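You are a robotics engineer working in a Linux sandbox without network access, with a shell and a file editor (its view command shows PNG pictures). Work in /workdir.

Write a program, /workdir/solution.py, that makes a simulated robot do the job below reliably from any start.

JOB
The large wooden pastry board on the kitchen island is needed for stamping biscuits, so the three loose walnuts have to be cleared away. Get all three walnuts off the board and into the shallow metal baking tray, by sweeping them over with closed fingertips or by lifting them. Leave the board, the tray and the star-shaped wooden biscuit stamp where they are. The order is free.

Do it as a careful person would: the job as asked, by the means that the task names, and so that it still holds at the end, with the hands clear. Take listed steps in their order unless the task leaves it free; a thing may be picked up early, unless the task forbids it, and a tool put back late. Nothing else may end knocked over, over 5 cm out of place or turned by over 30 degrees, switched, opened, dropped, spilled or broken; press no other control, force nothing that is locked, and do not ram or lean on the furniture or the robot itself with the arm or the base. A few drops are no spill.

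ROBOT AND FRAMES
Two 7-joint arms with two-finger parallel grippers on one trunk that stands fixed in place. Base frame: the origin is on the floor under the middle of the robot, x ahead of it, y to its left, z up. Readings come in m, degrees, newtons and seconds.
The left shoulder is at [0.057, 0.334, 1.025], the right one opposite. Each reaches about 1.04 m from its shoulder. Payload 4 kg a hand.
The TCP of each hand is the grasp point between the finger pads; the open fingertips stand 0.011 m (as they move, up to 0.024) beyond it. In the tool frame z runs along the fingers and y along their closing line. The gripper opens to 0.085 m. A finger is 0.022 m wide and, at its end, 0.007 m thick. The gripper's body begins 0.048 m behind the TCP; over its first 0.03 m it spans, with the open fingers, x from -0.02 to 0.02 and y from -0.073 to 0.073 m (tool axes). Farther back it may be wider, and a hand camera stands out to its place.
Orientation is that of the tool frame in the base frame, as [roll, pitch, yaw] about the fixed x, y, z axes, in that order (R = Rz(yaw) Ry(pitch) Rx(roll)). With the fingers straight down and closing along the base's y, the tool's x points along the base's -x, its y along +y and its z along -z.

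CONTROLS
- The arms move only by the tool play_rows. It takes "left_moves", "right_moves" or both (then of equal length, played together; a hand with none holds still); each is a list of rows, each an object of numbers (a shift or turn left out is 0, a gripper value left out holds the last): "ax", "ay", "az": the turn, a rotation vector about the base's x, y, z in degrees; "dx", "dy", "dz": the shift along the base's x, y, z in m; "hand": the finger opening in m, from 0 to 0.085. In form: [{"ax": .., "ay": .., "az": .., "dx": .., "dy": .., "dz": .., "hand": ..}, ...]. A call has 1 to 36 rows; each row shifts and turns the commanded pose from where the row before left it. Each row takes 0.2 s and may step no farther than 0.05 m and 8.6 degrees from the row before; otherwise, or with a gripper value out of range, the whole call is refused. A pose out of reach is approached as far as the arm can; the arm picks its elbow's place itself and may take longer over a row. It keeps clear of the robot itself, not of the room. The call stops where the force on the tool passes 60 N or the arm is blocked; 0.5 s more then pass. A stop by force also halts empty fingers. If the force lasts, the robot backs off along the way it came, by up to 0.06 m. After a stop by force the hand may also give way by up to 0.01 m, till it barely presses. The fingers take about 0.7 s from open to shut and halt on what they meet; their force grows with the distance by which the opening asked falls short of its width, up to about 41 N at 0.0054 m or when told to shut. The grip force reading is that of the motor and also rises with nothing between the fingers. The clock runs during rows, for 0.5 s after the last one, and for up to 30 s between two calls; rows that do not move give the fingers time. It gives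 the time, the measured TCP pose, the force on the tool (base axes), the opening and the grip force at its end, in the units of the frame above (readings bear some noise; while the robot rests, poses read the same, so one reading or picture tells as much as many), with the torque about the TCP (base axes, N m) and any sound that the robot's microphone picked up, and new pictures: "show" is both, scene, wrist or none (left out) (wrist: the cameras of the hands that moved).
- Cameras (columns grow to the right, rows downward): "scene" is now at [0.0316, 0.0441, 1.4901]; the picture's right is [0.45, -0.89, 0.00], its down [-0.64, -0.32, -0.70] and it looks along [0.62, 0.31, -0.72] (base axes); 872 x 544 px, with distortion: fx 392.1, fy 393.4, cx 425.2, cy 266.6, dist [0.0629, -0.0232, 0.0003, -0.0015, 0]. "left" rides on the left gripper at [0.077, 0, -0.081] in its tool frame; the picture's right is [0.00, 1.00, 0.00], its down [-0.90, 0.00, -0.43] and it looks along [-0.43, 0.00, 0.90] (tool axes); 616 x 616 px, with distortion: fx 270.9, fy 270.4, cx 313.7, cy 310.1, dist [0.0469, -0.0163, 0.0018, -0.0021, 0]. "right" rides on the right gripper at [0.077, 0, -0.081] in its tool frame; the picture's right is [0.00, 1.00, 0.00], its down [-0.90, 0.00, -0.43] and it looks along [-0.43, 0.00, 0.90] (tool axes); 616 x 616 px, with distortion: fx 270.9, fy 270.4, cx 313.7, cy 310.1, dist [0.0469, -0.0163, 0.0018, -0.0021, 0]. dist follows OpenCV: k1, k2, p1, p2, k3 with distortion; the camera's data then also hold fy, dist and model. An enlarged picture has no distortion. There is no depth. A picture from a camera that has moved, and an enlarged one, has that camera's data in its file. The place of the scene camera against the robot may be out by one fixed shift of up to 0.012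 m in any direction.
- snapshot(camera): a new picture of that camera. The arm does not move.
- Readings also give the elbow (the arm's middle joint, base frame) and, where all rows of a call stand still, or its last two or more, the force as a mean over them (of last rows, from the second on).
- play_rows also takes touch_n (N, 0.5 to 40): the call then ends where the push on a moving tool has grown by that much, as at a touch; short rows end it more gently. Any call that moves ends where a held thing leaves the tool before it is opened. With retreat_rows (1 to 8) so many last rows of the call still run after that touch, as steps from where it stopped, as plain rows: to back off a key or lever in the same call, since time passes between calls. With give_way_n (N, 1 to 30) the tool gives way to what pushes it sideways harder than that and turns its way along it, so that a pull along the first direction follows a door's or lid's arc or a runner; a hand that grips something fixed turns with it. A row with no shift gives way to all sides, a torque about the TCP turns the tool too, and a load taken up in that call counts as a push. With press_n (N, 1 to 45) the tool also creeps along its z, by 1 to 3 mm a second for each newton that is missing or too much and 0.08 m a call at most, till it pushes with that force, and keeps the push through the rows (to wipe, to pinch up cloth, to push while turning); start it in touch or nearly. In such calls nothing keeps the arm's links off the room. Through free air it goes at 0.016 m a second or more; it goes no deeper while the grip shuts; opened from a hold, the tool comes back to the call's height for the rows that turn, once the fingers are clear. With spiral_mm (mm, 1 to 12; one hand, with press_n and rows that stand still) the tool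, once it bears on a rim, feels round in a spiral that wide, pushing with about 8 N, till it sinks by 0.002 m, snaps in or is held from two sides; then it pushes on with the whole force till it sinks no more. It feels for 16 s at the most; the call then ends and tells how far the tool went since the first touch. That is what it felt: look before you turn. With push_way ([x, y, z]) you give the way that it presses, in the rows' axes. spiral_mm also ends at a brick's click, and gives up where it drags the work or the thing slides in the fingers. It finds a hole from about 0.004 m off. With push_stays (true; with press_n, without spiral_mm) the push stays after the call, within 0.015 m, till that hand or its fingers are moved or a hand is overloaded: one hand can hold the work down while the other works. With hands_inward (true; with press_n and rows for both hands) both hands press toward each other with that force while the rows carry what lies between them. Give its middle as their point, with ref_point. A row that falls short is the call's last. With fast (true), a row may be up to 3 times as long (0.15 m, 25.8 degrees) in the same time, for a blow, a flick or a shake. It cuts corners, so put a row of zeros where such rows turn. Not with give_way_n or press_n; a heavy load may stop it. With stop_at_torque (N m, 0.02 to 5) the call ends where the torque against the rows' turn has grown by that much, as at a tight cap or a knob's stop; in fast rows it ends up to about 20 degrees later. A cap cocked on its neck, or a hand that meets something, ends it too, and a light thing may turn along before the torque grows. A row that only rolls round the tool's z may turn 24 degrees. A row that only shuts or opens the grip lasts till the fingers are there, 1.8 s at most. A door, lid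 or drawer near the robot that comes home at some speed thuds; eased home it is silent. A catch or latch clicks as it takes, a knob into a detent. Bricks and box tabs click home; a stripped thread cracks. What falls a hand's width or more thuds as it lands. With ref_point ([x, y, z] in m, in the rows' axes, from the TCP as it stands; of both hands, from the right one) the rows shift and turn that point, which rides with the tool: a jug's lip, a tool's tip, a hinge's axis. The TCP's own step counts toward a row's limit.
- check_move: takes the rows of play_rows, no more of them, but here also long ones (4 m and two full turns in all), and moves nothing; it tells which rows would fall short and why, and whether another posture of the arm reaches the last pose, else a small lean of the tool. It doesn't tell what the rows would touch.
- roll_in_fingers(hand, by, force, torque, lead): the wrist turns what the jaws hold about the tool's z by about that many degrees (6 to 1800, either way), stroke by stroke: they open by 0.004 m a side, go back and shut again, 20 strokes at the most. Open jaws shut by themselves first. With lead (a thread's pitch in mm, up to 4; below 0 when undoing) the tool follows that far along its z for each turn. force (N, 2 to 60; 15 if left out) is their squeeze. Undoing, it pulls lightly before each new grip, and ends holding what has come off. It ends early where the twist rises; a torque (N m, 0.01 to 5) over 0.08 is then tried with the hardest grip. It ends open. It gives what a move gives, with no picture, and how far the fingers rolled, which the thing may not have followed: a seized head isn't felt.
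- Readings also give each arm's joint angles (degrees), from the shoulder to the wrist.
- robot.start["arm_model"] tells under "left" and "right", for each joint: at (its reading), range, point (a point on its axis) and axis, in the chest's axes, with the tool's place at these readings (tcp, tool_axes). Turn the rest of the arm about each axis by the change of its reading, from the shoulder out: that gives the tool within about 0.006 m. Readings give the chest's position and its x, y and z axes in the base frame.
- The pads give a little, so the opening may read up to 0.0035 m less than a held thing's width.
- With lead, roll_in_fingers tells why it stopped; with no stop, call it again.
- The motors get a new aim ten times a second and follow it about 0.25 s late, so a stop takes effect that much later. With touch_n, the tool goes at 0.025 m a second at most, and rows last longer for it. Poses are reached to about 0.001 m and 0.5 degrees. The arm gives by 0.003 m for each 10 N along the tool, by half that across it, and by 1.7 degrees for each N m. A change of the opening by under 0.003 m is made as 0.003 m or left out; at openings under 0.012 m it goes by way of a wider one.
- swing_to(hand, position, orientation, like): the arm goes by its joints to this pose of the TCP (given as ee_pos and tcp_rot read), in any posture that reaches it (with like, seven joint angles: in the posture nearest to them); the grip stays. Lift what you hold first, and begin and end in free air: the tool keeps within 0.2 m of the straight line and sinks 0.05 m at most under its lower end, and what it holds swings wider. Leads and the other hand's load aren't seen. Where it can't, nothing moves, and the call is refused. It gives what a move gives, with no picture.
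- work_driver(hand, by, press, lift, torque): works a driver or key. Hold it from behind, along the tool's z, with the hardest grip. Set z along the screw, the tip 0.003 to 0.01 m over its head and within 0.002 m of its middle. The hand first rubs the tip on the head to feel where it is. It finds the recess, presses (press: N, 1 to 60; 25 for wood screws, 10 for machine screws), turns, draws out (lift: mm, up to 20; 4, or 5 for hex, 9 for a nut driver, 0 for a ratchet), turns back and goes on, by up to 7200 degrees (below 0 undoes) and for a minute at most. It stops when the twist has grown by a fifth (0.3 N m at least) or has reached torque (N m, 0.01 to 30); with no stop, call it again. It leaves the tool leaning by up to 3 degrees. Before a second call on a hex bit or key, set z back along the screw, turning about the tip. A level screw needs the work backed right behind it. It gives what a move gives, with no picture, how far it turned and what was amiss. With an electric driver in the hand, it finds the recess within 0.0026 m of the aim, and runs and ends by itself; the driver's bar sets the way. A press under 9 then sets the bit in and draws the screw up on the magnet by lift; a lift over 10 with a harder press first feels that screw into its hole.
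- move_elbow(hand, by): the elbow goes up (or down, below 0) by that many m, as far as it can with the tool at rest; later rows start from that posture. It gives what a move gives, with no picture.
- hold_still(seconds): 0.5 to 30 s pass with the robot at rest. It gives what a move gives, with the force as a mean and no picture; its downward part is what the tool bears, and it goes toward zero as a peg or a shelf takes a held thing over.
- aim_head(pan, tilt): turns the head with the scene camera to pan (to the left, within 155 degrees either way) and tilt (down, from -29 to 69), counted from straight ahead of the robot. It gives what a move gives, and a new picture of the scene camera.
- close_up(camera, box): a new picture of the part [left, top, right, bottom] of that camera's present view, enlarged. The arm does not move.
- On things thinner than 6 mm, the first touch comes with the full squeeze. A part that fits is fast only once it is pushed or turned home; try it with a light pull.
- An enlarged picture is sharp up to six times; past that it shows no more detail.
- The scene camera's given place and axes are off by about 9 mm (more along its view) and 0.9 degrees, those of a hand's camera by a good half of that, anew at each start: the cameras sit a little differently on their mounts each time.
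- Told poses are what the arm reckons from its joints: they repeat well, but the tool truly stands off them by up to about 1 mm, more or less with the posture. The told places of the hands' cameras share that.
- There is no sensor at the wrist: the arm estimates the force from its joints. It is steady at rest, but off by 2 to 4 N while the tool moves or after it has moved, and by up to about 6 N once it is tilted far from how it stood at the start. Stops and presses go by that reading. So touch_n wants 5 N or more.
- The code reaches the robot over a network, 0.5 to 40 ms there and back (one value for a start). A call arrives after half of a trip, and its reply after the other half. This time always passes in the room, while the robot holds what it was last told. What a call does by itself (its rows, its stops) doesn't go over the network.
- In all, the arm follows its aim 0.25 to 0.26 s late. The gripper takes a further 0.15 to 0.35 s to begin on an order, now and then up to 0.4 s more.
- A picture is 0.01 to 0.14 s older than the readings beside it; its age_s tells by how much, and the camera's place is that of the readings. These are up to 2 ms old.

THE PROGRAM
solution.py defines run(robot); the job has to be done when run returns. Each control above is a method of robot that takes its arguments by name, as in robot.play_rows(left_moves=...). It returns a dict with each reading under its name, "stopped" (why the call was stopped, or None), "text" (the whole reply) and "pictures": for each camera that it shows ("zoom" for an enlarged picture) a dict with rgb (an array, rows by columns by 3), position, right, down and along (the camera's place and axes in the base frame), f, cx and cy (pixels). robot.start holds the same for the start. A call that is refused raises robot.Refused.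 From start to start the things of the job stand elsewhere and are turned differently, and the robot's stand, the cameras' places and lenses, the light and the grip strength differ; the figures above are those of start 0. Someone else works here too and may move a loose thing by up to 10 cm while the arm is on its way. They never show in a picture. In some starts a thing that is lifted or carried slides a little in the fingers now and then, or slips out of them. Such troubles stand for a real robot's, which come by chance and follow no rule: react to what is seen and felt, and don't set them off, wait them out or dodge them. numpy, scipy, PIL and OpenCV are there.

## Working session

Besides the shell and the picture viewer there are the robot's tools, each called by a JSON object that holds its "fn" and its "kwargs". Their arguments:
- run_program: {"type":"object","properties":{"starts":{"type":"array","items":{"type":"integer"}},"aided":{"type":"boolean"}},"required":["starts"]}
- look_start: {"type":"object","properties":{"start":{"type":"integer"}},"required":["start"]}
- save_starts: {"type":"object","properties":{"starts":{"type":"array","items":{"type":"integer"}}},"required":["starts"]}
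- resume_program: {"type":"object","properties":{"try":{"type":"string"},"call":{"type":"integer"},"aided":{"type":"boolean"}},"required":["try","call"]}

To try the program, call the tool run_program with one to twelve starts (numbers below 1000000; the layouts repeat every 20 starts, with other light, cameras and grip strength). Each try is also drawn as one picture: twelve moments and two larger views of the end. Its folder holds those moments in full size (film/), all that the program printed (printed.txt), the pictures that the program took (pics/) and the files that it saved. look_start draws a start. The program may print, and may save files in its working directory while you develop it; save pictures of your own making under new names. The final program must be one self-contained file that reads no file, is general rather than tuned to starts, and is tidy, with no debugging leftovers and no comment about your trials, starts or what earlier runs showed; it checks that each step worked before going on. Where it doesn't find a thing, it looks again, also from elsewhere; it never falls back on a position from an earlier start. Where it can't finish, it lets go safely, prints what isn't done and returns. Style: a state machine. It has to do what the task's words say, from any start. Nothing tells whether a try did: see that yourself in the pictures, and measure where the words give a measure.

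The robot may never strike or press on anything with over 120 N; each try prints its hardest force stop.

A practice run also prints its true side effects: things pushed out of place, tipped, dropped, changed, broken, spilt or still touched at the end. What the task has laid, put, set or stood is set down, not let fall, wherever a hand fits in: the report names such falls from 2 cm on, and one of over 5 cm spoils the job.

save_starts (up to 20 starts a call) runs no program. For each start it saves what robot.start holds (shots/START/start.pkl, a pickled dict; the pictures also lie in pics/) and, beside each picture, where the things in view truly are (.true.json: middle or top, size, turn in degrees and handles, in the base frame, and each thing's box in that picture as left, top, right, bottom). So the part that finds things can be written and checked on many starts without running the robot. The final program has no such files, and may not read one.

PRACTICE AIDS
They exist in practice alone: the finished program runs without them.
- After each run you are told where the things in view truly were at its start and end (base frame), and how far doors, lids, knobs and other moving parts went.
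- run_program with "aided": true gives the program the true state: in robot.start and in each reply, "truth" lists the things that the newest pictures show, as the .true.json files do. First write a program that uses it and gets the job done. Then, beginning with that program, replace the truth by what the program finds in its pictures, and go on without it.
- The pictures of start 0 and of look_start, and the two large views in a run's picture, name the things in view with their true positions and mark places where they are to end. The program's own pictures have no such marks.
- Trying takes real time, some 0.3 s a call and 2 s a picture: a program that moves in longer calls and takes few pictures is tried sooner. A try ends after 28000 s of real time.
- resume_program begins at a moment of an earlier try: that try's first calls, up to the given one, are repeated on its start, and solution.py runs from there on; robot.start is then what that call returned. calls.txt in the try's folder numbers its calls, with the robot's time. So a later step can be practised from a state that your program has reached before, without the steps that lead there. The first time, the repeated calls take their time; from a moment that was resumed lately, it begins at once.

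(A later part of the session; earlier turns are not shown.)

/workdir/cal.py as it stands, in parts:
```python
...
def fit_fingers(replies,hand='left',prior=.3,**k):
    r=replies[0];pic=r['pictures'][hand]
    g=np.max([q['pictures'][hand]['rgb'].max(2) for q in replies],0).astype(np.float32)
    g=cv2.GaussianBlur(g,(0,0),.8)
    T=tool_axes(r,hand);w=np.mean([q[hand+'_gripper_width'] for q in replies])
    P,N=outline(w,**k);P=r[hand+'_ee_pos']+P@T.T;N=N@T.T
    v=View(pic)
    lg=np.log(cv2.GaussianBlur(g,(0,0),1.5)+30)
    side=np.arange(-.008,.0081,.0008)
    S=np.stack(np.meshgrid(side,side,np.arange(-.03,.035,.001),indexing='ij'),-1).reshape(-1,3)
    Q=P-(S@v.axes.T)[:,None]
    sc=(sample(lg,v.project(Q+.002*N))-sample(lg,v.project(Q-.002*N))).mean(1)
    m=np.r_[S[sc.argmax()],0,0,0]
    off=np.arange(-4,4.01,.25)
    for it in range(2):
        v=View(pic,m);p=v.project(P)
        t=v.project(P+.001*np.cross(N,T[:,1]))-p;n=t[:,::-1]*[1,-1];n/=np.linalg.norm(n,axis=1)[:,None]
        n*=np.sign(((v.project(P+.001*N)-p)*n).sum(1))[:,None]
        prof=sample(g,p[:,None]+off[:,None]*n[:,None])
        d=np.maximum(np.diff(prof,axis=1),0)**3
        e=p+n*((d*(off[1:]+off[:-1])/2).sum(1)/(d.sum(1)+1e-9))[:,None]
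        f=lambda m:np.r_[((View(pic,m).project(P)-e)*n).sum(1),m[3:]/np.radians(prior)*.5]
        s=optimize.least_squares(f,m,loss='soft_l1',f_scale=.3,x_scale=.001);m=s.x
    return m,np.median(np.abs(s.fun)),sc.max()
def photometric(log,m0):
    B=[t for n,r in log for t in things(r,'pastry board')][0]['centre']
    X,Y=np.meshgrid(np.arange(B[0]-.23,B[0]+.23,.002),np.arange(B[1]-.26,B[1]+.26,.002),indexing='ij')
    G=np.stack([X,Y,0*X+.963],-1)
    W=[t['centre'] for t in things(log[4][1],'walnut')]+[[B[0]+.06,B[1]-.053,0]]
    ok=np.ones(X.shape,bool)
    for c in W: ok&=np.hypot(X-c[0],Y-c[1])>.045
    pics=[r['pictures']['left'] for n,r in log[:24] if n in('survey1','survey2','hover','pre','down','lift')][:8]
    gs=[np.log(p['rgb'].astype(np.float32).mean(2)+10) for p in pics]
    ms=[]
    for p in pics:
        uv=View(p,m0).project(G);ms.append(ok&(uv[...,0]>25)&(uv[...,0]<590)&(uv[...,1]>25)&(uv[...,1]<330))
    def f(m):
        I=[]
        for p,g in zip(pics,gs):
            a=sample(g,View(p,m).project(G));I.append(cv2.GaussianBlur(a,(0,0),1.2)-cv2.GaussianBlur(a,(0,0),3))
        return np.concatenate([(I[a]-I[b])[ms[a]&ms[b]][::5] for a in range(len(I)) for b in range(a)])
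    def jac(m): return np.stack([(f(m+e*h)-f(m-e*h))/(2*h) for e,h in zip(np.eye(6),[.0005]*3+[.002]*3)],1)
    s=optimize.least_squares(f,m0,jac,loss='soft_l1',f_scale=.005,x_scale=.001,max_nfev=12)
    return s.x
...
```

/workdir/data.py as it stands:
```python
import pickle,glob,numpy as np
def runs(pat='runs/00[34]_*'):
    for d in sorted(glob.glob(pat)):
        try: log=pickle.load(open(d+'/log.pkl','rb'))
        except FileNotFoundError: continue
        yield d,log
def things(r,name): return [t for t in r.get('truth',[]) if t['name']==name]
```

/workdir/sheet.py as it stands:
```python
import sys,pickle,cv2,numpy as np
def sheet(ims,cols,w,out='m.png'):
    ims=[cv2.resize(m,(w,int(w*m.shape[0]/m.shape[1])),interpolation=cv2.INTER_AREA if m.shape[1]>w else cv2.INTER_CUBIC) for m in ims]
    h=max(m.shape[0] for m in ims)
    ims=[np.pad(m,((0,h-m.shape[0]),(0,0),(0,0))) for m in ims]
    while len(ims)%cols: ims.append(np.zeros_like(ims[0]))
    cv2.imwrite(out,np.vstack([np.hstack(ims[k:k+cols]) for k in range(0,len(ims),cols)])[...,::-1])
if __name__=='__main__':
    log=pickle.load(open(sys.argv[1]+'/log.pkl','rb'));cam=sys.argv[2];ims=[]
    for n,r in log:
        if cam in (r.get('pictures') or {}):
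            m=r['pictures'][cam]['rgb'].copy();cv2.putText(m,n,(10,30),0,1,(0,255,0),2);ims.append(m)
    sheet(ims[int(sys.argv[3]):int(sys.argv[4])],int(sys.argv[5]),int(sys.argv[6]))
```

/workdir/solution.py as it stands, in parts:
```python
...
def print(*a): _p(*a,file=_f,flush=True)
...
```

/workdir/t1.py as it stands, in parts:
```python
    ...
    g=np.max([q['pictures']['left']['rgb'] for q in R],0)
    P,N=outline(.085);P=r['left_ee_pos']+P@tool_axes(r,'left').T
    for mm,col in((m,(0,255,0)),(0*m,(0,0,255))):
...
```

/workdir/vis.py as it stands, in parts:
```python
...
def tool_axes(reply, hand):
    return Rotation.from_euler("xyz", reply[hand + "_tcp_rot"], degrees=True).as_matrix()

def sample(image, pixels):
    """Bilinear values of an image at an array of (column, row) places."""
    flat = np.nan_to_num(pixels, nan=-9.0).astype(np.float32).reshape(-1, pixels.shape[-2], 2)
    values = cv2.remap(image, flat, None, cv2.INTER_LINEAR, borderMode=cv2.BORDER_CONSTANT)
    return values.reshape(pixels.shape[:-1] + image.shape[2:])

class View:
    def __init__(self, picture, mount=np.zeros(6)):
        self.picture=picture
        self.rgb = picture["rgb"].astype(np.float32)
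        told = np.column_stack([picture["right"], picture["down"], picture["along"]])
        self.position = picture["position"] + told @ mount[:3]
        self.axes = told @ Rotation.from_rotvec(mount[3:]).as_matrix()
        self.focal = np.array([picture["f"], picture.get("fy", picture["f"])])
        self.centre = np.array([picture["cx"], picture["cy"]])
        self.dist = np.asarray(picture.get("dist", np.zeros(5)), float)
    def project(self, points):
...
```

View /workdir/m.png

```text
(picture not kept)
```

```bash
cd /workdir; cat >> vis.py <<'E'
E
cat > t2.py <<'E'
from cal import *
from sheet import sheet
import time
np.set_printoptions(precision=4,suppress=True,linewidth=150)
def open_mask(v,r,G,hand='left'):
    T=tool_axes(r,hand);o=(v.position-r[hand+'_ee_pos'])@T;d=(G-v.position)@T;w=r[hand+'_gripper_width']/2
    tip=0.024-0.013*(w/0.0425)**2.3
    bl=np.zeros(G.shape[:-1],bool)
    for x in(-.012,0,.012):
        s=(x-o[0])/np.minimum(d[...,0],-1e-6);y=np.abs(o[1]+s*d[...,1]);z=o[2]+s*d[...,2]
        bl|=(z<tip+.003)&(y>w-.003)&(y<w+.012+.6*(tip-z))|(z<tip-.045)
    uv=v.project(G);h,wd=v.rgb.shape[:2]
    return ~bl&(uv[...,0]>1)&(uv[...,0]<wd-2)&(uv[...,1]>1)&(uv[...,1]<h-2)
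ims=[]
for d,log in list(runs())[3:7]:
    R=[r for n,r in log if n.startswith(('start','survey'))]
    m,res,sc=fit_fingers(R)
    print(d,[ (tool_axes(r,'left').T@(r['pictures']['left']['position']-r['left_ee_pos'])) for r in R])
    R=[r for n,r in log if n.startswith(('mid' if '004' in d else 'survey'))]
    V=[View(r['pictures']['left'],m) for r in R]
    X,Y=np.meshgrid(np.arange(1.1,.3,-.003),np.arange(.7,-.55,-.003),indexing='ij')
    t0=time.time();zs=np.arange(.90,1.0,.003);C=[]
    gs=[np.log(v.rgb.mean(2)+10) for v in V]
    for z in zs:
        G=np.stack([X,Y,0*X+z],-1);I=[];M=[]
        for v,r,g in zip(V,R,gs):
            a=sample(g,v.project(G));a=cv2.GaussianBlur(a,(0,0),.7)-cv2.GaussianBlur(a,(0,0),2.5)
            a/=np.sqrt(cv2.GaussianBlur(a*a,(0,0),4)+1e-5)
            k=ndimage.binary_erosion(open_mask(v,r,G),iterations=3);I.append(a*k);M.append(k)
        num=sum(I[a]*I[b] for a in range(3) for b in range(a));den=sum((M[a]&M[b])*1. for a in range(3) for b in range(a))
        C.append(cv2.GaussianBlur(num,(0,0),5)/(cv2.GaussianBlur(den,(0,0),5)+.05))
    C=np.array(C);h=zs[C.argmax(0)];q=C.max(0)
    print(time.time()-t0,[(round(z,3),int(((h==z)&(q>.6)).sum())) for z in zs if ((h==z)&(q>.6)).sum()>1000])
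    hm=cv2.applyColorMap(((h-.9)*2550).astype(np.uint8),cv2.COLORMAP_JET)[...,::-1]*(q>.5)[...,None]
    G=np.stack([X,Y,0*X+.97],-1);v=V[1];p=sample(v.rgb,v.project(G))*open_mask(v,R[1],G)[...,None]
    b=np.log((p[...,2]+4)/(p[...,0]+4));g=np.log((p[...,1]+4)/(p[...,0]+4))
    gray=lambda a,lo,hi:np.repeat(np.clip((a-lo)/(hi-lo)*255,0,255).astype(np.uint8)[...,None],3,2)
    ims+=[p.astype(np.uint8),hm.astype(np.uint8),gray(b,-1.6,0),gray(g-.4*b,-.25,.1)]
sheet(ims,4,480)
E
python3 t2.py
```

```text
runs/003_start9 [array([ 0.0786, -0.0006, -0.0808]), array([ 0.0754,  0.0007, -0.0811]), array([ 0.0757,  0.0007, -0.081 ]), array([ 0.0757,  0.0013, -0.0815])]
1.1500518321990967 [(np.float64(0.951), 1176), (np.float64(0.96), 1912), (np.float64(0.963), 3916)]
runs/004_start20 [array([ 0.0764, -0.0014, -0.0808]), array([ 0.0772,  0.0013, -0.0807]), array([ 0.0773,  0.001 , -0.0805]), array([ 0.0775,  0.0007, -0.0803])]
1.1645023822784424 [(np.float64(0.963), 8389)]
runs/004_start24 [array([ 0.0761,  0.0003, -0.0808]), array([ 0.0777, -0.0004, -0.0805]), array([ 0.0775, -0.0004, -0.0808]), array([ 0.0772, -0.0006, -0.0807])]
1.1297717094421387 [(np.float64(0.96), 9212)]
runs/004_start27 [array([ 0.0773,  0.0012, -0.0809]), array([ 0.0762, -0.0014, -0.0808]), array([ 0.0755, -0.0012, -0.0811]), array([ 0.0754, -0.0006, -0.0815])]
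1.1341190338134766 [(np.float64(0.951), 1002), (np.float64(0.963), 6496)]
```

View /workdir/m.png

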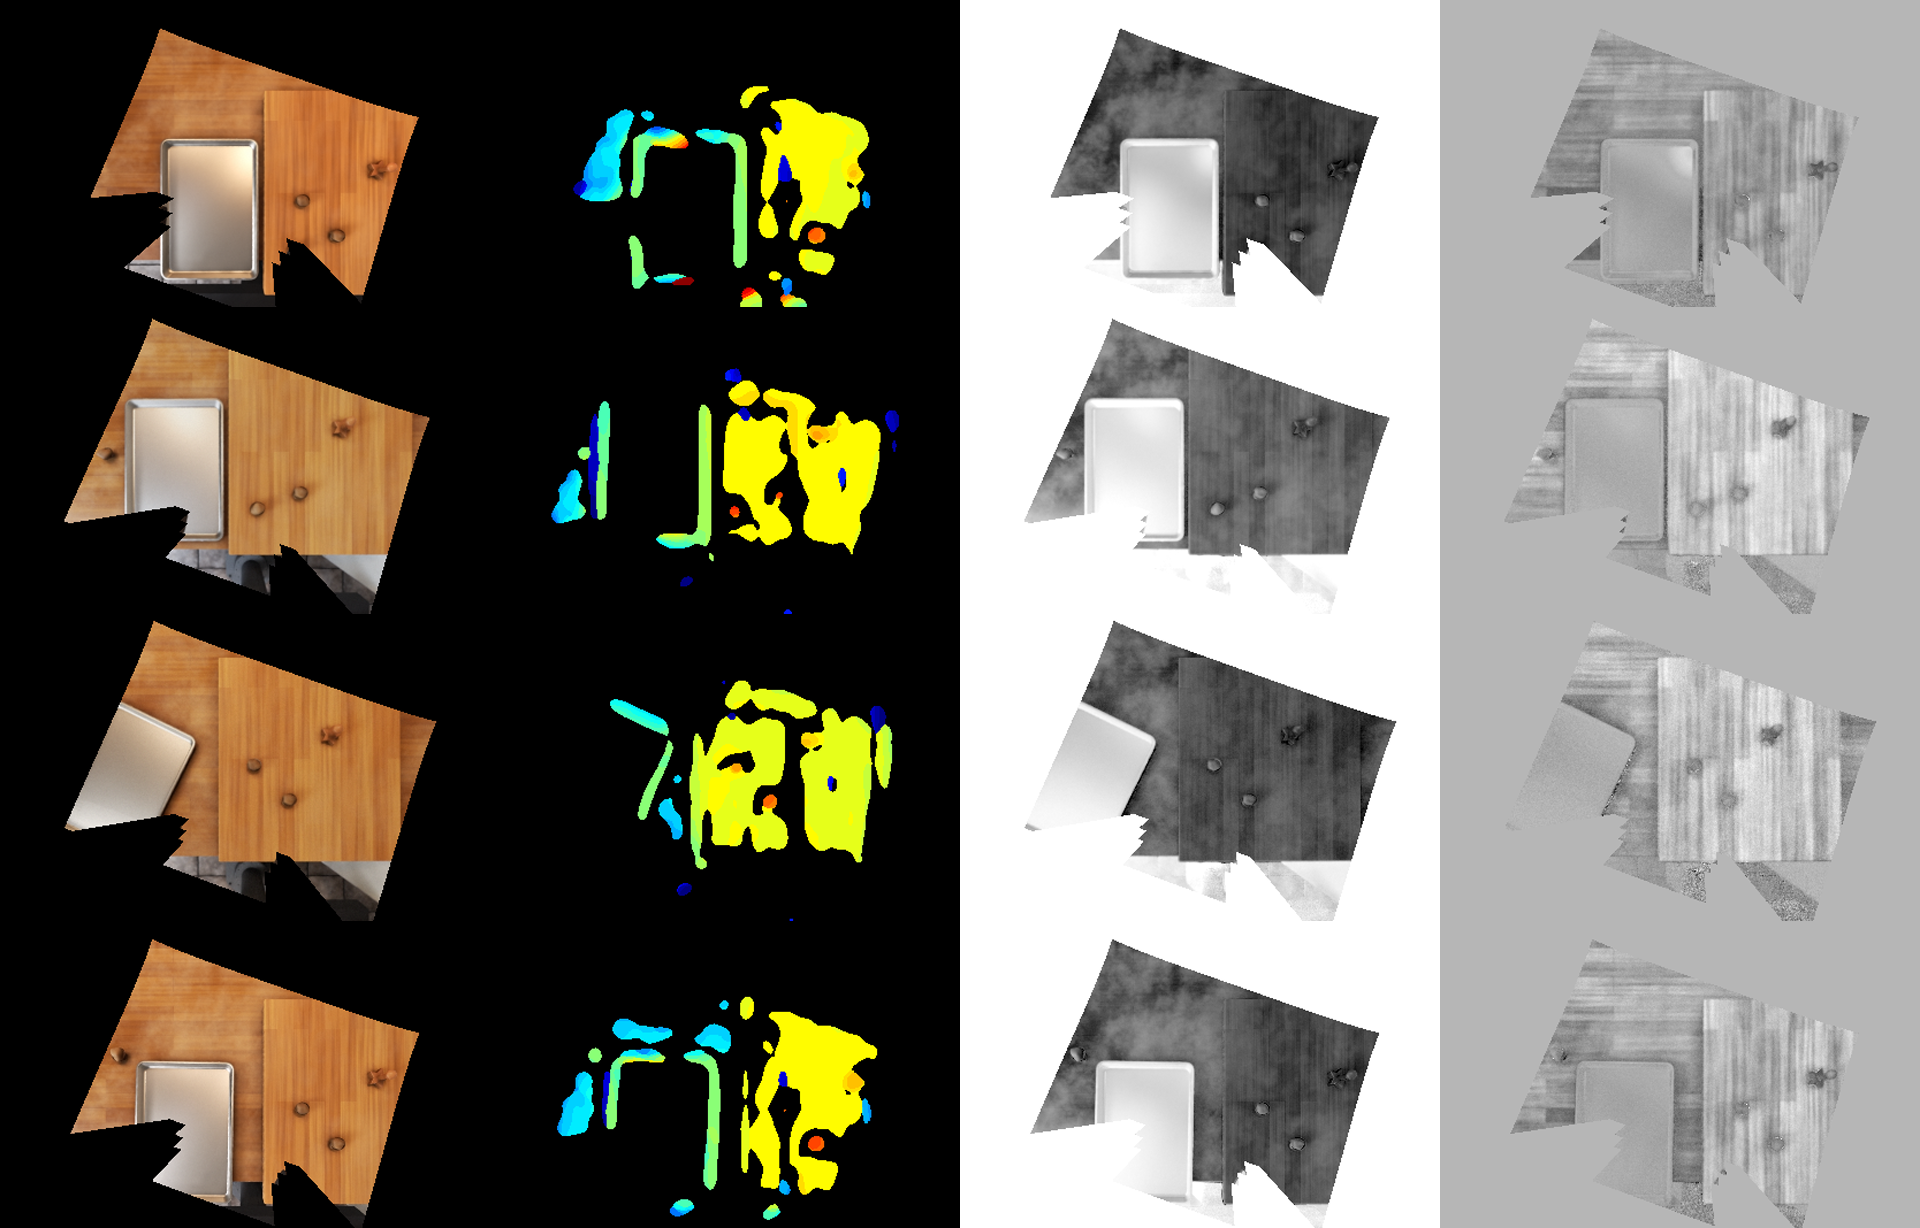

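```bash
cd /workdir; cat > t3.py <<'E'
from cal import *
from sheet import sheet
def patch(v,c,half=.032,n=64):
    d=c-v.position;d/=np.linalg.norm(d);a=np.cross(d,[1,0,0]);a/=np.linalg.norm(a);b=np.cross(d,a)
    t=np.linspace(-half,half,n);G=c+t[None,:,None]*a+t[:,None,None]*b
    return sample(v.rgb,v.project(G))
rng=np.random.default_rng(1);tiles=[]
gray=lambda a,lo,hi:np.repeat(np.clip((a-lo)/(hi-lo)*255,0,255).astype(np.uint8)[...,None],3,2)
for d,log in list(runs())[2:12]:
    m,res,sc=fit_fingers([r for n,r in log if n.startswith(('start','survey'))])
    S=[t for n,r in log for t in things(r,'pastry board')][0]['centre'];S=np.array(S)+[.06,-.053,.025]
    L=[]
    pre=[r for n,r in log if n=='pre']
    for r in (pre[0],pre[1],pre[-1]):
        c=min((np.array(t['centre']) for t in things(r,'walnut')),key=lambda c:np.linalg.norm(c-r['left_ee_pos']));L.append((r,c))
    r=[r for n,r in log if n=='survey1'][0];L.append((r,np.array(things(r,'walnut')[1]['centre'])))
    r=[r for n,r in log if n=='final0'][0];L.append((r,np.array(things(r,'walnut')[0]['centre'])))
    r=[r for n,r in log if n=='survey2'][0];L.append((r,S))
    for r,c in L:
        p=patch(View(r['pictures']['left'],m),c,n=128)
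        b=np.log((p[...,2]+4)/(p[...,0]+4));b-=np.median(b)
        tiles+=[p.astype(np.uint8),gray(b,-.6,.6)]
sheet(tiles,12,128)
E
python3 t3.py
```

```text
(no output)
```

View /workdir/m.png

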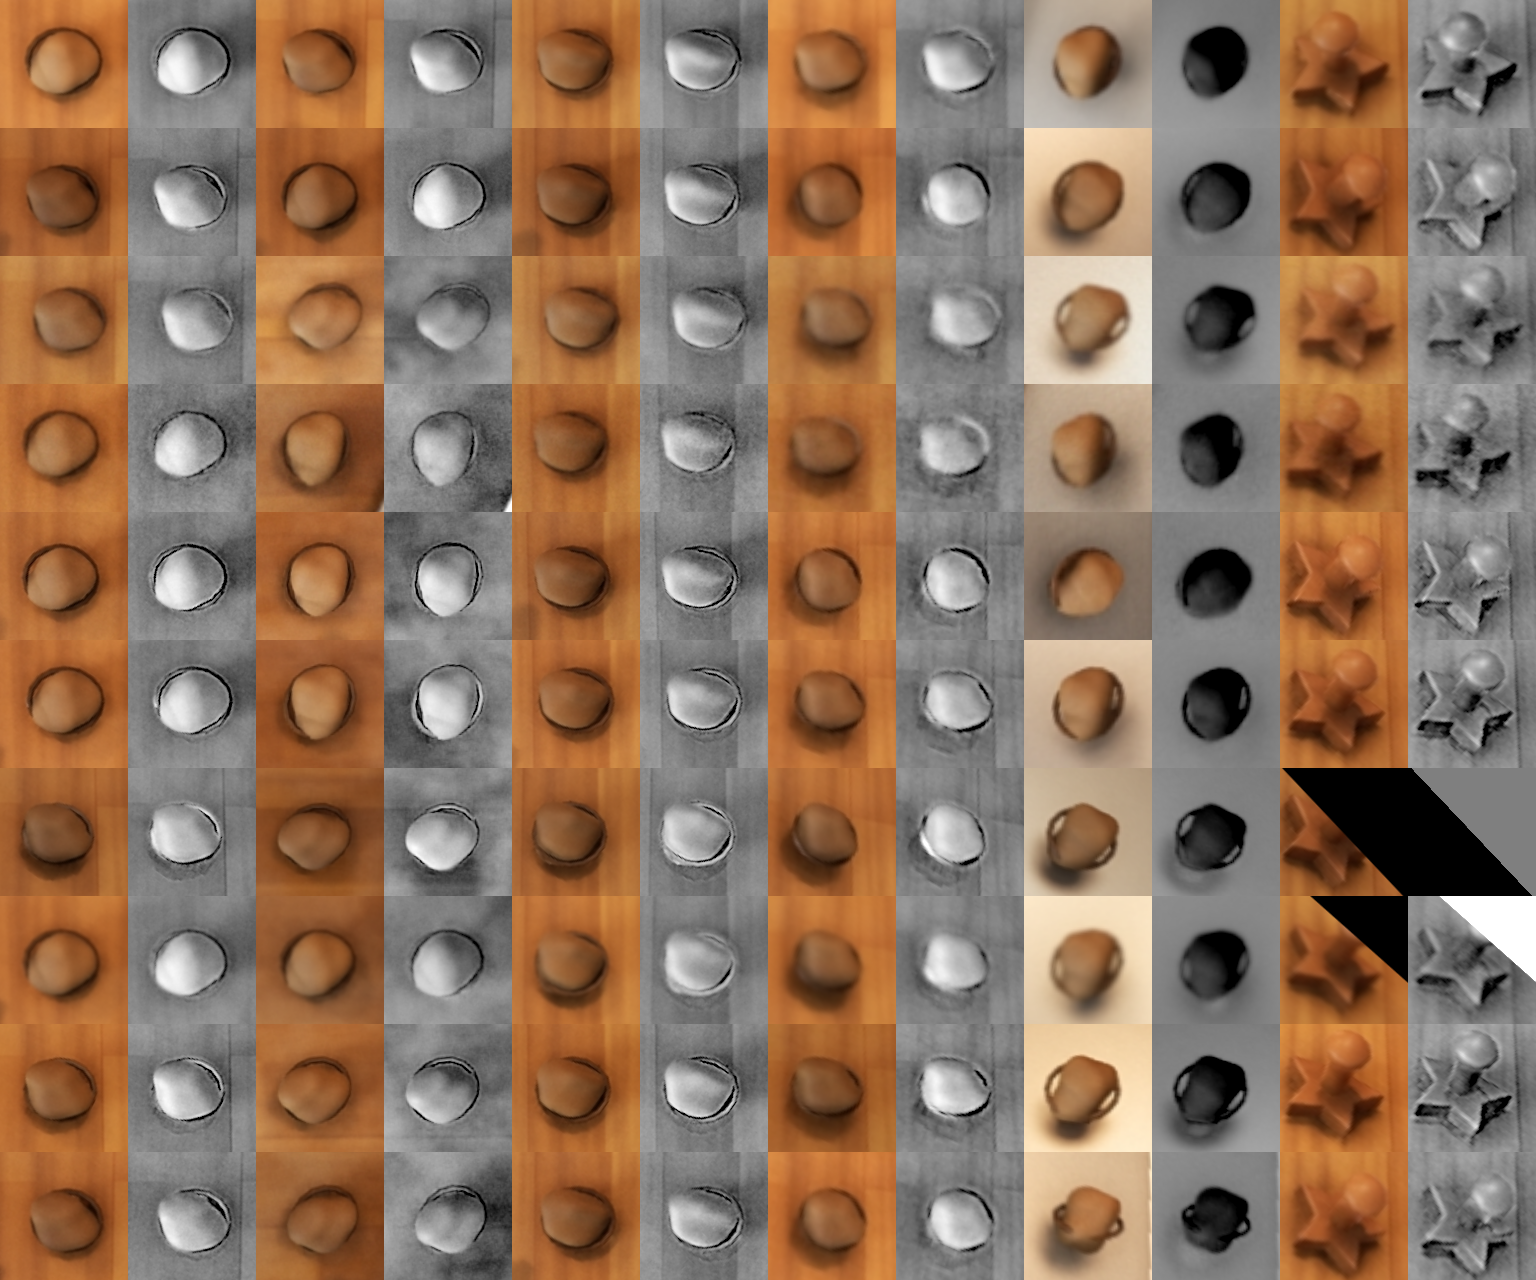

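```bash
cd /workdir; cp solution.py aided_collect.py; cat > vis.py <<'E'
from dataclasses import dataclass, replace
from itertools import combinations, product

import cv2
import numpy as np
from scipy import ndimage, optimize
from scipy.spatial.transform import Rotation

UP = np.array([0.0, 0.0, 1.0])
NUT_RADIUS = 0.015
PAD_HALF_WIDTH = 0.011
FULLY_OPEN = 0.085


def unit(vector):
    return vector / np.linalg.norm(vector)


def tip_depth(opening):
    """How far the fingertips stand beyond the TCP at this opening."""
    return 0.024 - 0.013 * (opening / FULLY_OPEN) ** 2.3


@dataclass
class Pose:
    """A frame: its origin, and its axes as columns."""
    position: np.ndarray
    axes: np.ndarray

    def outward(self, points):
        return self.position + points @ self.axes.T

    def inward(self, points):
        return (points - self.position) @ self.axes

    def carrying(self, other):
        return Pose(self.outward(other.position), self.axes @ other.axes)

    def shifted(self, shift):
        return Pose(self.position + shift, self.axes)


def tool_pose(reading, hand):
    turn = Rotation.from_euler("xyz", reading[hand + "_tcp_rot"], degrees=True)
    return Pose(np.array(reading[hand + "_ee_pos"], float), turn.as_matrix())


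def camera_pose(picture):
    axes = np.column_stack([picture["right"], picture["down"], picture["along"]])
    return Pose(np.array(picture["position"], float), Rotation.from_matrix(axes).as_matrix())


def blur(image, sigma):
    return cv2.GaussianBlur(np.asarray(image, np.float32), (0, 0), sigma)


def sample(image, pixels):
    """Values of an image at a grid of (column, row) places; 0 outside it."""
    places = np.nan_to_num(pixels, nan=-9.0).astype(np.float32)
    values = cv2.remap(image, places.reshape(-1, places.shape[-2], 2), None, cv2.INTER_LINEAR)
    return values.reshape(pixels.shape[:-1] + image.shape[2:])


class Lens:
    def __init__(self, picture):
        self.focal = np.array([picture["f"], picture.get("fy", picture["f"])])
        self.centre = np.array([picture["cx"], picture["cy"]])
        self.distortion = np.asarray(picture.get("dist", np.zeros(5)), float)

    def project(self, points):
        """Pixels of points given in the camera's frame; NaN where far out of view."""
        depth = np.where(points[..., 2] > 0.01, points[..., 2], np.nan)
        x, y = points[..., 0] / depth, points[..., 1] / depth
        k1, k2, p1, p2, k3 = self.distortion
        r2 = x * x + y * y
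        radial = np.where(r2 < 3.0, 1 + r2 * (k1 + r2 * (k2 + r2 * k3)), np.nan)
        bent = np.stack([x * radial + 2 * p1 * x * y + p2 * (r2 + 2 * x * x),
                         y * radial + 2 * p2 * x * y + p1 * (r2 + 2 * y * y)], axis=-1)
        return bent * self.focal + self.centre

    def rough_rays(self, shape):
        """The way that each pixel looks, leaving the distortion aside."""
        rows, columns = np.indices(shape)
        flat = (np.stack([columns, rows], axis=-1) - self.centre) / self.focal
        return np.dstack([flat, np.ones(shape)])


TONE, PALE, YELLOW, CLEAR = range(4)


class View:
    """A picture as four layers: log brightness, log blue to red, yellowness, and where it is clear."""

    def __init__(self, picture, camera, clear=None):
        self.camera = camera
        self.lens = Lens(picture)
        rgb = picture["rgb"].astype(np.float32)
        red, green, blue = np.log(rgb + 4).transpose(2, 0, 1)
        clear = np.ones(red.shape) if clear is None else clear
        layers = [np.log(rgb.mean(axis=2) + 10), blue - red, green - 0.6 * red - 0.4 * blue, clear]
        self.layers = np.dstack(layers).astype(np.float32)

    def at(self, points):
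        return sample(self.layers, self.lens.project(self.camera.inward(points)))


def clear_of_hand(picture, mount, opening, holding):
    """Which pixels of the hand camera see past the gripper and its load."""
    rays = Lens(picture).rough_rays(picture["rgb"].shape[:2]) @ mount.axes.T
    hidden = np.zeros(rays.shape[:2], bool)
    for x in np.linspace(-0.012, 0.012, 7):
        length = (x - mount.position[0]) / np.minimum(rays[..., 0], -1e-6)
        beyond_pad = np.abs(mount.position[1] + length * rays[..., 1]) - opening / 2
        behind_tip = tip_depth(opening) - mount.position[2] - length * rays[..., 2]
        finger = (behind_tip > -0.002) & (beyond_pad > -0.002) & (beyond_pad < 0.01 + 0.6 * behind_tip)
        linkage = (behind_tip > 0.025) & (beyond_pad > -0.002) | (behind_tip > 0.045)
        load = holding & (behind_tip > -0.02) & (beyond_pad < 0.005)
        hidden |= finger | linkage | load
    return ~hidden


def pad_outline(opening, inset=0.0):
    """Points on the end edge and far edge of both pads, with outward normals and edge directions."""
    tip = tip_depth(opening)
    edges = []
    for y in (-opening / 2 + inset, opening / 2 - inset):
        edges += [([x, y, tip], [0, 0, 1], [1, 0, 0]) for x in np.linspace(-0.005, 0.005, 8)]
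        edges += [([-PAD_HALF_WIDTH, y, tip - back], [-1, 0, 0], [0, 0, 1])
                  for back in np.linspace(0.006, 0.03, 12)]
    return np.array(edges, float).transpose(1, 0, 2)


def calibrate_mount(pictures, told, opening, inset=0.0):
    """The hand camera's true pose in the tool frame, from where the black pads show; None if unclear.

    The pads stand still in all the pictures, so the brightest value of each pixel sets them off.
    """
    lens = Lens(pictures[0])
    image = np.max([picture["rgb"].max(axis=2) for picture in pictures], axis=0)
    points, outward, along = pad_outline(opening, inset)

    def mount(change):
        return told.carrying(Pose(change[:3], Rotation.from_rotvec(change[3:]).as_matrix()))

    across = np.arange(-0.012, 0.0121, 0.001)
    shifts = np.array(list(product(across, across, np.arange(-0.03, 0.04, 0.001))))
    tone = np.log(blur(image, 1.5) + 30)
    outside, inside = (sample(tone, lens.project(told.inward(points + side * outward) - shifts[:, None, None]))
                       for side in (0.002, -0.002))
    change = np.r_[shifts[np.minimum(outside - inside, 0.6).mean(axis=(1, 2)).argmax()], np.zeros(3)]

    steps = np.arange(-4, 4.01, 0.25)
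    for _ in range(2):
        pixels, ahead, beside = (lens.project(mount(change).inward(points + 0.001 * way))
                                 for way in (0, along, outward))
        normals = (ahead - pixels)[:, ::-1] * [1, -1]
        normals /= np.linalg.norm(normals, axis=1, keepdims=True)
        normals *= np.sign(((beside - pixels) * normals).sum(axis=1, keepdims=True))
        profiles = sample(blur(image, 0.8), pixels[:, None] + steps[:, None] * normals[:, None])
        rise = np.maximum(np.diff(profiles), 0) ** 3 + 1e-9
        edges = pixels + normals * (rise @ (steps[1:] + steps[:-1]) / 2 / rise.sum(axis=1))[:, None]

        def misses(change):
            off_edge = ((lens.project(mount(change).inward(points)) - edges) * normals).sum(axis=1)
            return np.r_[off_edge, 100 * change[3:]]

        fit = optimize.least_squares(misses, change, loss="soft_l1", f_scale=0.3, x_scale=0.001)
        change = fit.x
    on_edge = (np.abs(fit.fun[:-3]) < 1) & (profiles[:, -1] - profiles[:, 0] > 20)
    return mount(change) if on_edge.reshape(2, -1).mean(axis=1).min() > 0.75 else None
E
cat > data.py <<'E'
import pickle,glob,numpy as np
from vis import *
def runs(pat='runs/00[34]_*'):
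    for d in sorted(glob.glob(pat)):
        try: log=pickle.load(open(d+'/log.pkl','rb'))
        except FileNotFoundError: continue
        yield d,log
def things(r,name): return [t for t in r.get('truth',[]) if t['name']==name]
def told_mount(r):
    t=tool_pose(r,'left');c=camera_pose(r['pictures']['left'])
    return Pose(t.inward(c.position),t.axes.T@c.axes)
def mount_of(log,**k):
    R=[r for n,r in log if n.startswith(('start','survey'))]
    return calibrate_mount([r['pictures']['left'] for r in R],told_mount(R[0]),.085,**k)
def view(r,m):
    p=r['pictures']['left'];w=r['left_gripper_width']
    return View(p,tool_pose(r,'left').carrying(m),clear_of_hand(p,m,w,r['left_finger_force']>5))
E
cat > t4.py <<'E'
from data import *
np.set_printoptions(precision=2,suppress=True,linewidth=150)
def level(V,c,half,zs,step):
    t=np.arange(-half,half,step);X,Y=np.meshgrid(c[0]+t,c[1]+t,indexing='ij');S=[]
    for z in zs:
        G=np.stack([X,Y,0*X+z],-1);I=[]
        for v in V:
            a=v.at(G);k=ndimage.binary_erosion(a[...,CLEAR]>.99,iterations=4);a=blur(a[...,TONE],.7)-blur(a[...,TONE],2.5)
            I.append(a/np.sqrt(blur(a*a,4)+1e-5)*k)
        S.append(sum((a*b).mean() for a,b in combinations(I,2)))
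    i=np.clip(np.argmax(S),1,len(S)-2);a,b,c_=S[i-1:i+2];return zs[i]+(zs[1]-zs[0])*.5*(a-c_)/(a-2*b+c_)
out=[]
for d,log in runs():
    m=mount_of(log);t=told_mount(log[0][1])
    rot=[np.degrees(Rotation.from_matrix(t.axes.T@told_mount(r).axes).as_rotvec()) for n,r in log if n in('survey0','pre')][:2]
    B=np.array([t for n,r in log for t in things(r,'pastry board')][0]['centre'])
    zs=np.arange(.95,.975,.001)
    V=[view(r,m) for n,r in log if n.startswith('survey')]
    l1=level(V,B+[-.05,.1,0],.15,zs,.003)
    H=[r for n,r in log if n in('hover','pre','down')][:3]
    l2=level([view(r,m) for r in H[:2]],np.array(H[2]['left_ee_pos'])+[0,-.03,0],.07,zs,.0015)
    l3=level([view(r,m) for r in H[1:]],np.array(H[2]['left_ee_pos'])+[0,-.03,0],.07,zs,.0015)
    out.append([l1,l2,l3]);print(d[-7:],t.inward(m.position)*1e3,(np.array(out[-1])-.963)*1e3,rot[0])
o=(np.array(out)-.963)*1e3;print(o.mean(0),o.std(0))
E
time python3 t4.py
```

```text
Traceback (most recent call last):
  File "/workdir/t4.py", line 14, in <module>
    m=mount_of(log);t=told_mount(log[0][1])
  File "/workdir/data.py", line 14, in mount_of
    return calibrate_mount([r['pictures']['left'] for r in R],told_mount(R[0]),.085,**k)
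  File "/workdir/vis.py", line 148, in calibrate_mount
    outside, inside = (sample(tone, lens.project(told.inward(points + side * outward) - shifts[:, None, None]))
    ^^^^^^^^^^^^^^^
  File "/workdir/vis.py", line 148, in <genexpr>
    outside, inside = (sample(tone, lens.project(told.inward(points + side * outward) - shifts[:, None, None]))
                       ~~~~~~^^^^^^^^^^^^^^^^^^^^^^^^^^^^^^^^^^^^^^^^^^^^^^^^^^^^^^^^^^^^^^^^^^^^^^^^^^^^^^^^^^
  File "/workdir/vis.py", line 60, in sample
    values = cv2.remap(image, places.reshape(-1, places.shape[-2], 2), None, cv2.INTER_LINEAR)
cv2.error: OpenCV(4.12.0) /io/opencv/modules/imgproc/src/imgwarp.cpp:1713: error: (-215:Assertion failed) dst.cols < SHRT_MAX && dst.rows < SHRT_MAX && src.cols < SHRT_MAX && src.rows < SHRT_MAX in function 'remap'


real	0m0.702s
user	0m0.694s
sys	0m0.200s
```

```bash
cd /workdir; python3 - <<'E'
s=open('vis.py').read()
a=s.index('def sample(');b=s.index('class Lens')
s=s[:a]+'''def sample(image, pixels):
    """Values of an image at an array of (column, row) places; 0 outside it."""
    places = np.nan_to_num(pixels, nan=-9.0).astype(np.float32).reshape(-1, 2)
    sheet = np.pad(places, ((0, -len(places) % 1024), (0, 0))).reshape(-1, 1024, 2)
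    values = cv2.remap(image, sheet, None, cv2.INTER_LINEAR).reshape(-1, *image.shape[2:])
    return values[:len(places)].reshape(pixels.shape[:-1] + image.shape[2:])


'''+s[b:]
s=s.replace("shifts[:, None, None]","shifts[:, None]").replace(".mean(axis=(1, 2)).argmax()",".mean(axis=1).argmax()")
open('vis.py','w').write(s)
E
time python3 t4.py
```

```text
_start1 [-3.29 -0.49 -6.87] [-0.42  6.14  6.1 ] [0.05 0.04 0.  ]
start14 [-1.69 -3.86 -2.12] [ 0.95 10.95 10.97] [ 0.04 -0.12 -0.01]
start19 [ 2.74 -2.63 -3.8 ] [-0.39  2.09 -1.33] [-0.25 -0.13 -0.01]
_start9 [ 3.73  4.59 25.94] [-0.73  2.45  2.66] [ 0.16 -0.02 -0.  ]
start20 [-2.9   2.66 -4.64] [-1.07  5.88  5.08] [ 0.13  0.09 -0.02]
start24 [ 2.24 -1.46 -9.54] [-1.88  4.85  0.75] [ 0.12  0.05 -0.05]
start27 [-0.75  0.57  8.98] [0.81 2.06 6.43] [-0.04  0.04 -0.02]
start33 [-1.64 -1.02  1.76] [-0.22  3.7   2.8 ] [-0.07 -0.02  0.02]
start35 [-2.8  -2.37  1.94] [2.09 5.34 7.86] [-0.06 -0.09  0.  ]
start37 [-0.56 -0.36 -8.91] [-0.39  3.94  2.38] [-0.07  0.11  0.03]
start42 [-5.16  0.44 -1.85] [1.28 7.76 2.11] [-0.02 -0.07 -0.06]
start48 [ 3.57 -8.53 -4.51] [-2.62  7.46 -0.78] [-0.11  0.11 -0.  ]
start51 [-0.5   4.66 -5.29] [-0.9   8.23  2.28] [-0.    0.02  0.05]
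start56 [ 0.43  4.65 -0.43] [-0.48  9.25 -2.12] [-0.17 -0.06 -0.03]
[-0.28  5.72  3.23] [1.2  2.66 3.57]
real	0m12.392s
user	0m10.037s
sys	0m1.369s
```

```bash
cd /workdir; cat > t5.py <<'E'
from data import *
exec(open('t4.py').read().split('out=[]')[0])
res={k:[] for k in 'ABC'}
for d,log in runs():
    m=mount_of(log)
    B=np.array([t for n,r in log for t in things(r,'pastry board')][0]['centre'])
    P=[r for n,r in log if 'left' in (r.get('pictures') or {})]
    # world offset between told camera and told tool
    A=np.vstack([np.hstack([tool_pose(r,'left').axes,np.eye(3)]) for r in P]);b=np.concatenate([r['pictures']['left']['position']-r['left_ee_pos'] for r in P])
    x=np.linalg.lstsq(A,b,rcond=None)[0];print(d[-7:],x*1e3,(A@x-b).std()*1e3)
    ref=told_mount(P[1]);corr=ref.axes.T@m.axes
    def vw(r,k):
        p=r['pictures']['left'];cam=tool_pose(r,'left').carrying(m)
        if k in'BC': cam=Pose(cam.position,camera_pose(p).axes@corr)
        if k=='B': cam=Pose(p['position']+tool_pose(r,'left').axes@(m.position-x[:3])-x[3:],cam.axes)
        return View(p,cam,clear_of_hand(p,m,r['left_gripper_width'],False))
    zs=np.arange(.95,.98,.001);S=[r for n,r in log if n.startswith('survey')];H=[r for n,r in log if n in('hover','pre','down')][:3]
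    for k in 'ABC':
        c=np.array(H[2]['left_ee_pos'])+[0,-.03,0]
        res[k].append([level([vw(r,k) for r in S],B+[-.05,.1,0],.15,zs,.003),level([vw(r,k) for r in H[:2]],c,.07,zs,.0015),level([vw(r,k) for r in (S[2],H[1])],c,.07,zs,.0015),level([vw(r,k) for r in (S[1],H[1])],c,.07,zs,.0015)])
for k in res:
    o=(np.array(res[k])-.963)*1e3;print(k,o.mean(0),o.std(0))
E
time python3 t5.py
```

```text
_start1 [ 77.01   0.05 -81.5   -1.45   0.3   -0.78] 0.16988535777896357
start14 [ 76.8   -0.03 -81.21   1.03  -0.85  -0.42] 0.18890680353947598
start19 [ 77.01  -0.04 -81.76   1.35   0.16  -1.  ] 0.13477122885041923
_start9 [ 76.94  -0.02 -81.6   -1.54  -0.39  -0.9 ] 0.15660652038628003
start20 [ 76.89  -0.05 -81.66   0.48  -1.43  -0.9 ] 0.13912179606369465
start24 [ 77.01   0.13 -81.8    1.     0.44  -0.89] 0.16150770813138215
start27 [ 76.7   -0.08 -80.48  -0.71   1.32   0.26] 0.15705405239606876
start33 [ 76.97   0.03 -81.85   1.31  -0.34  -1.04] 0.15971494489441668
start35 [ 76.94  -0.04 -81.48  -0.73   0.98  -0.64] 0.14936149393655918
start37 [ 76.87  -0.09 -81.68  -1.04   0.44  -0.77] 0.15501823619716643
start42 [ 76.9    0.15 -81.44  -0.99   0.56  -0.5 ] 0.1471438513472517
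start48 [ 76.94  -0.07 -81.77  -0.93  -1.04  -0.99] 0.1518111863857172
start51 [ 77.05   0.07 -81.98   0.67  -1.41  -1.29] 0.16291319406178167
start56 [ 76.98   0.03 -81.4   -1.3   -0.16  -0.63] 0.15552185161899457
A [-0.28  5.72  0.65  0.11] [1.2  2.66 1.25 1.48]
B [-0.51  5.62  0.36 -0.85] [1.42 2.75 1.14 1.71]
C [-0.4   5.47  0.62 -0.47] [1.32 2.3  1.22 1.71]
real	0m35.821s
user	0m30.697s
sys	0m2.161s
```

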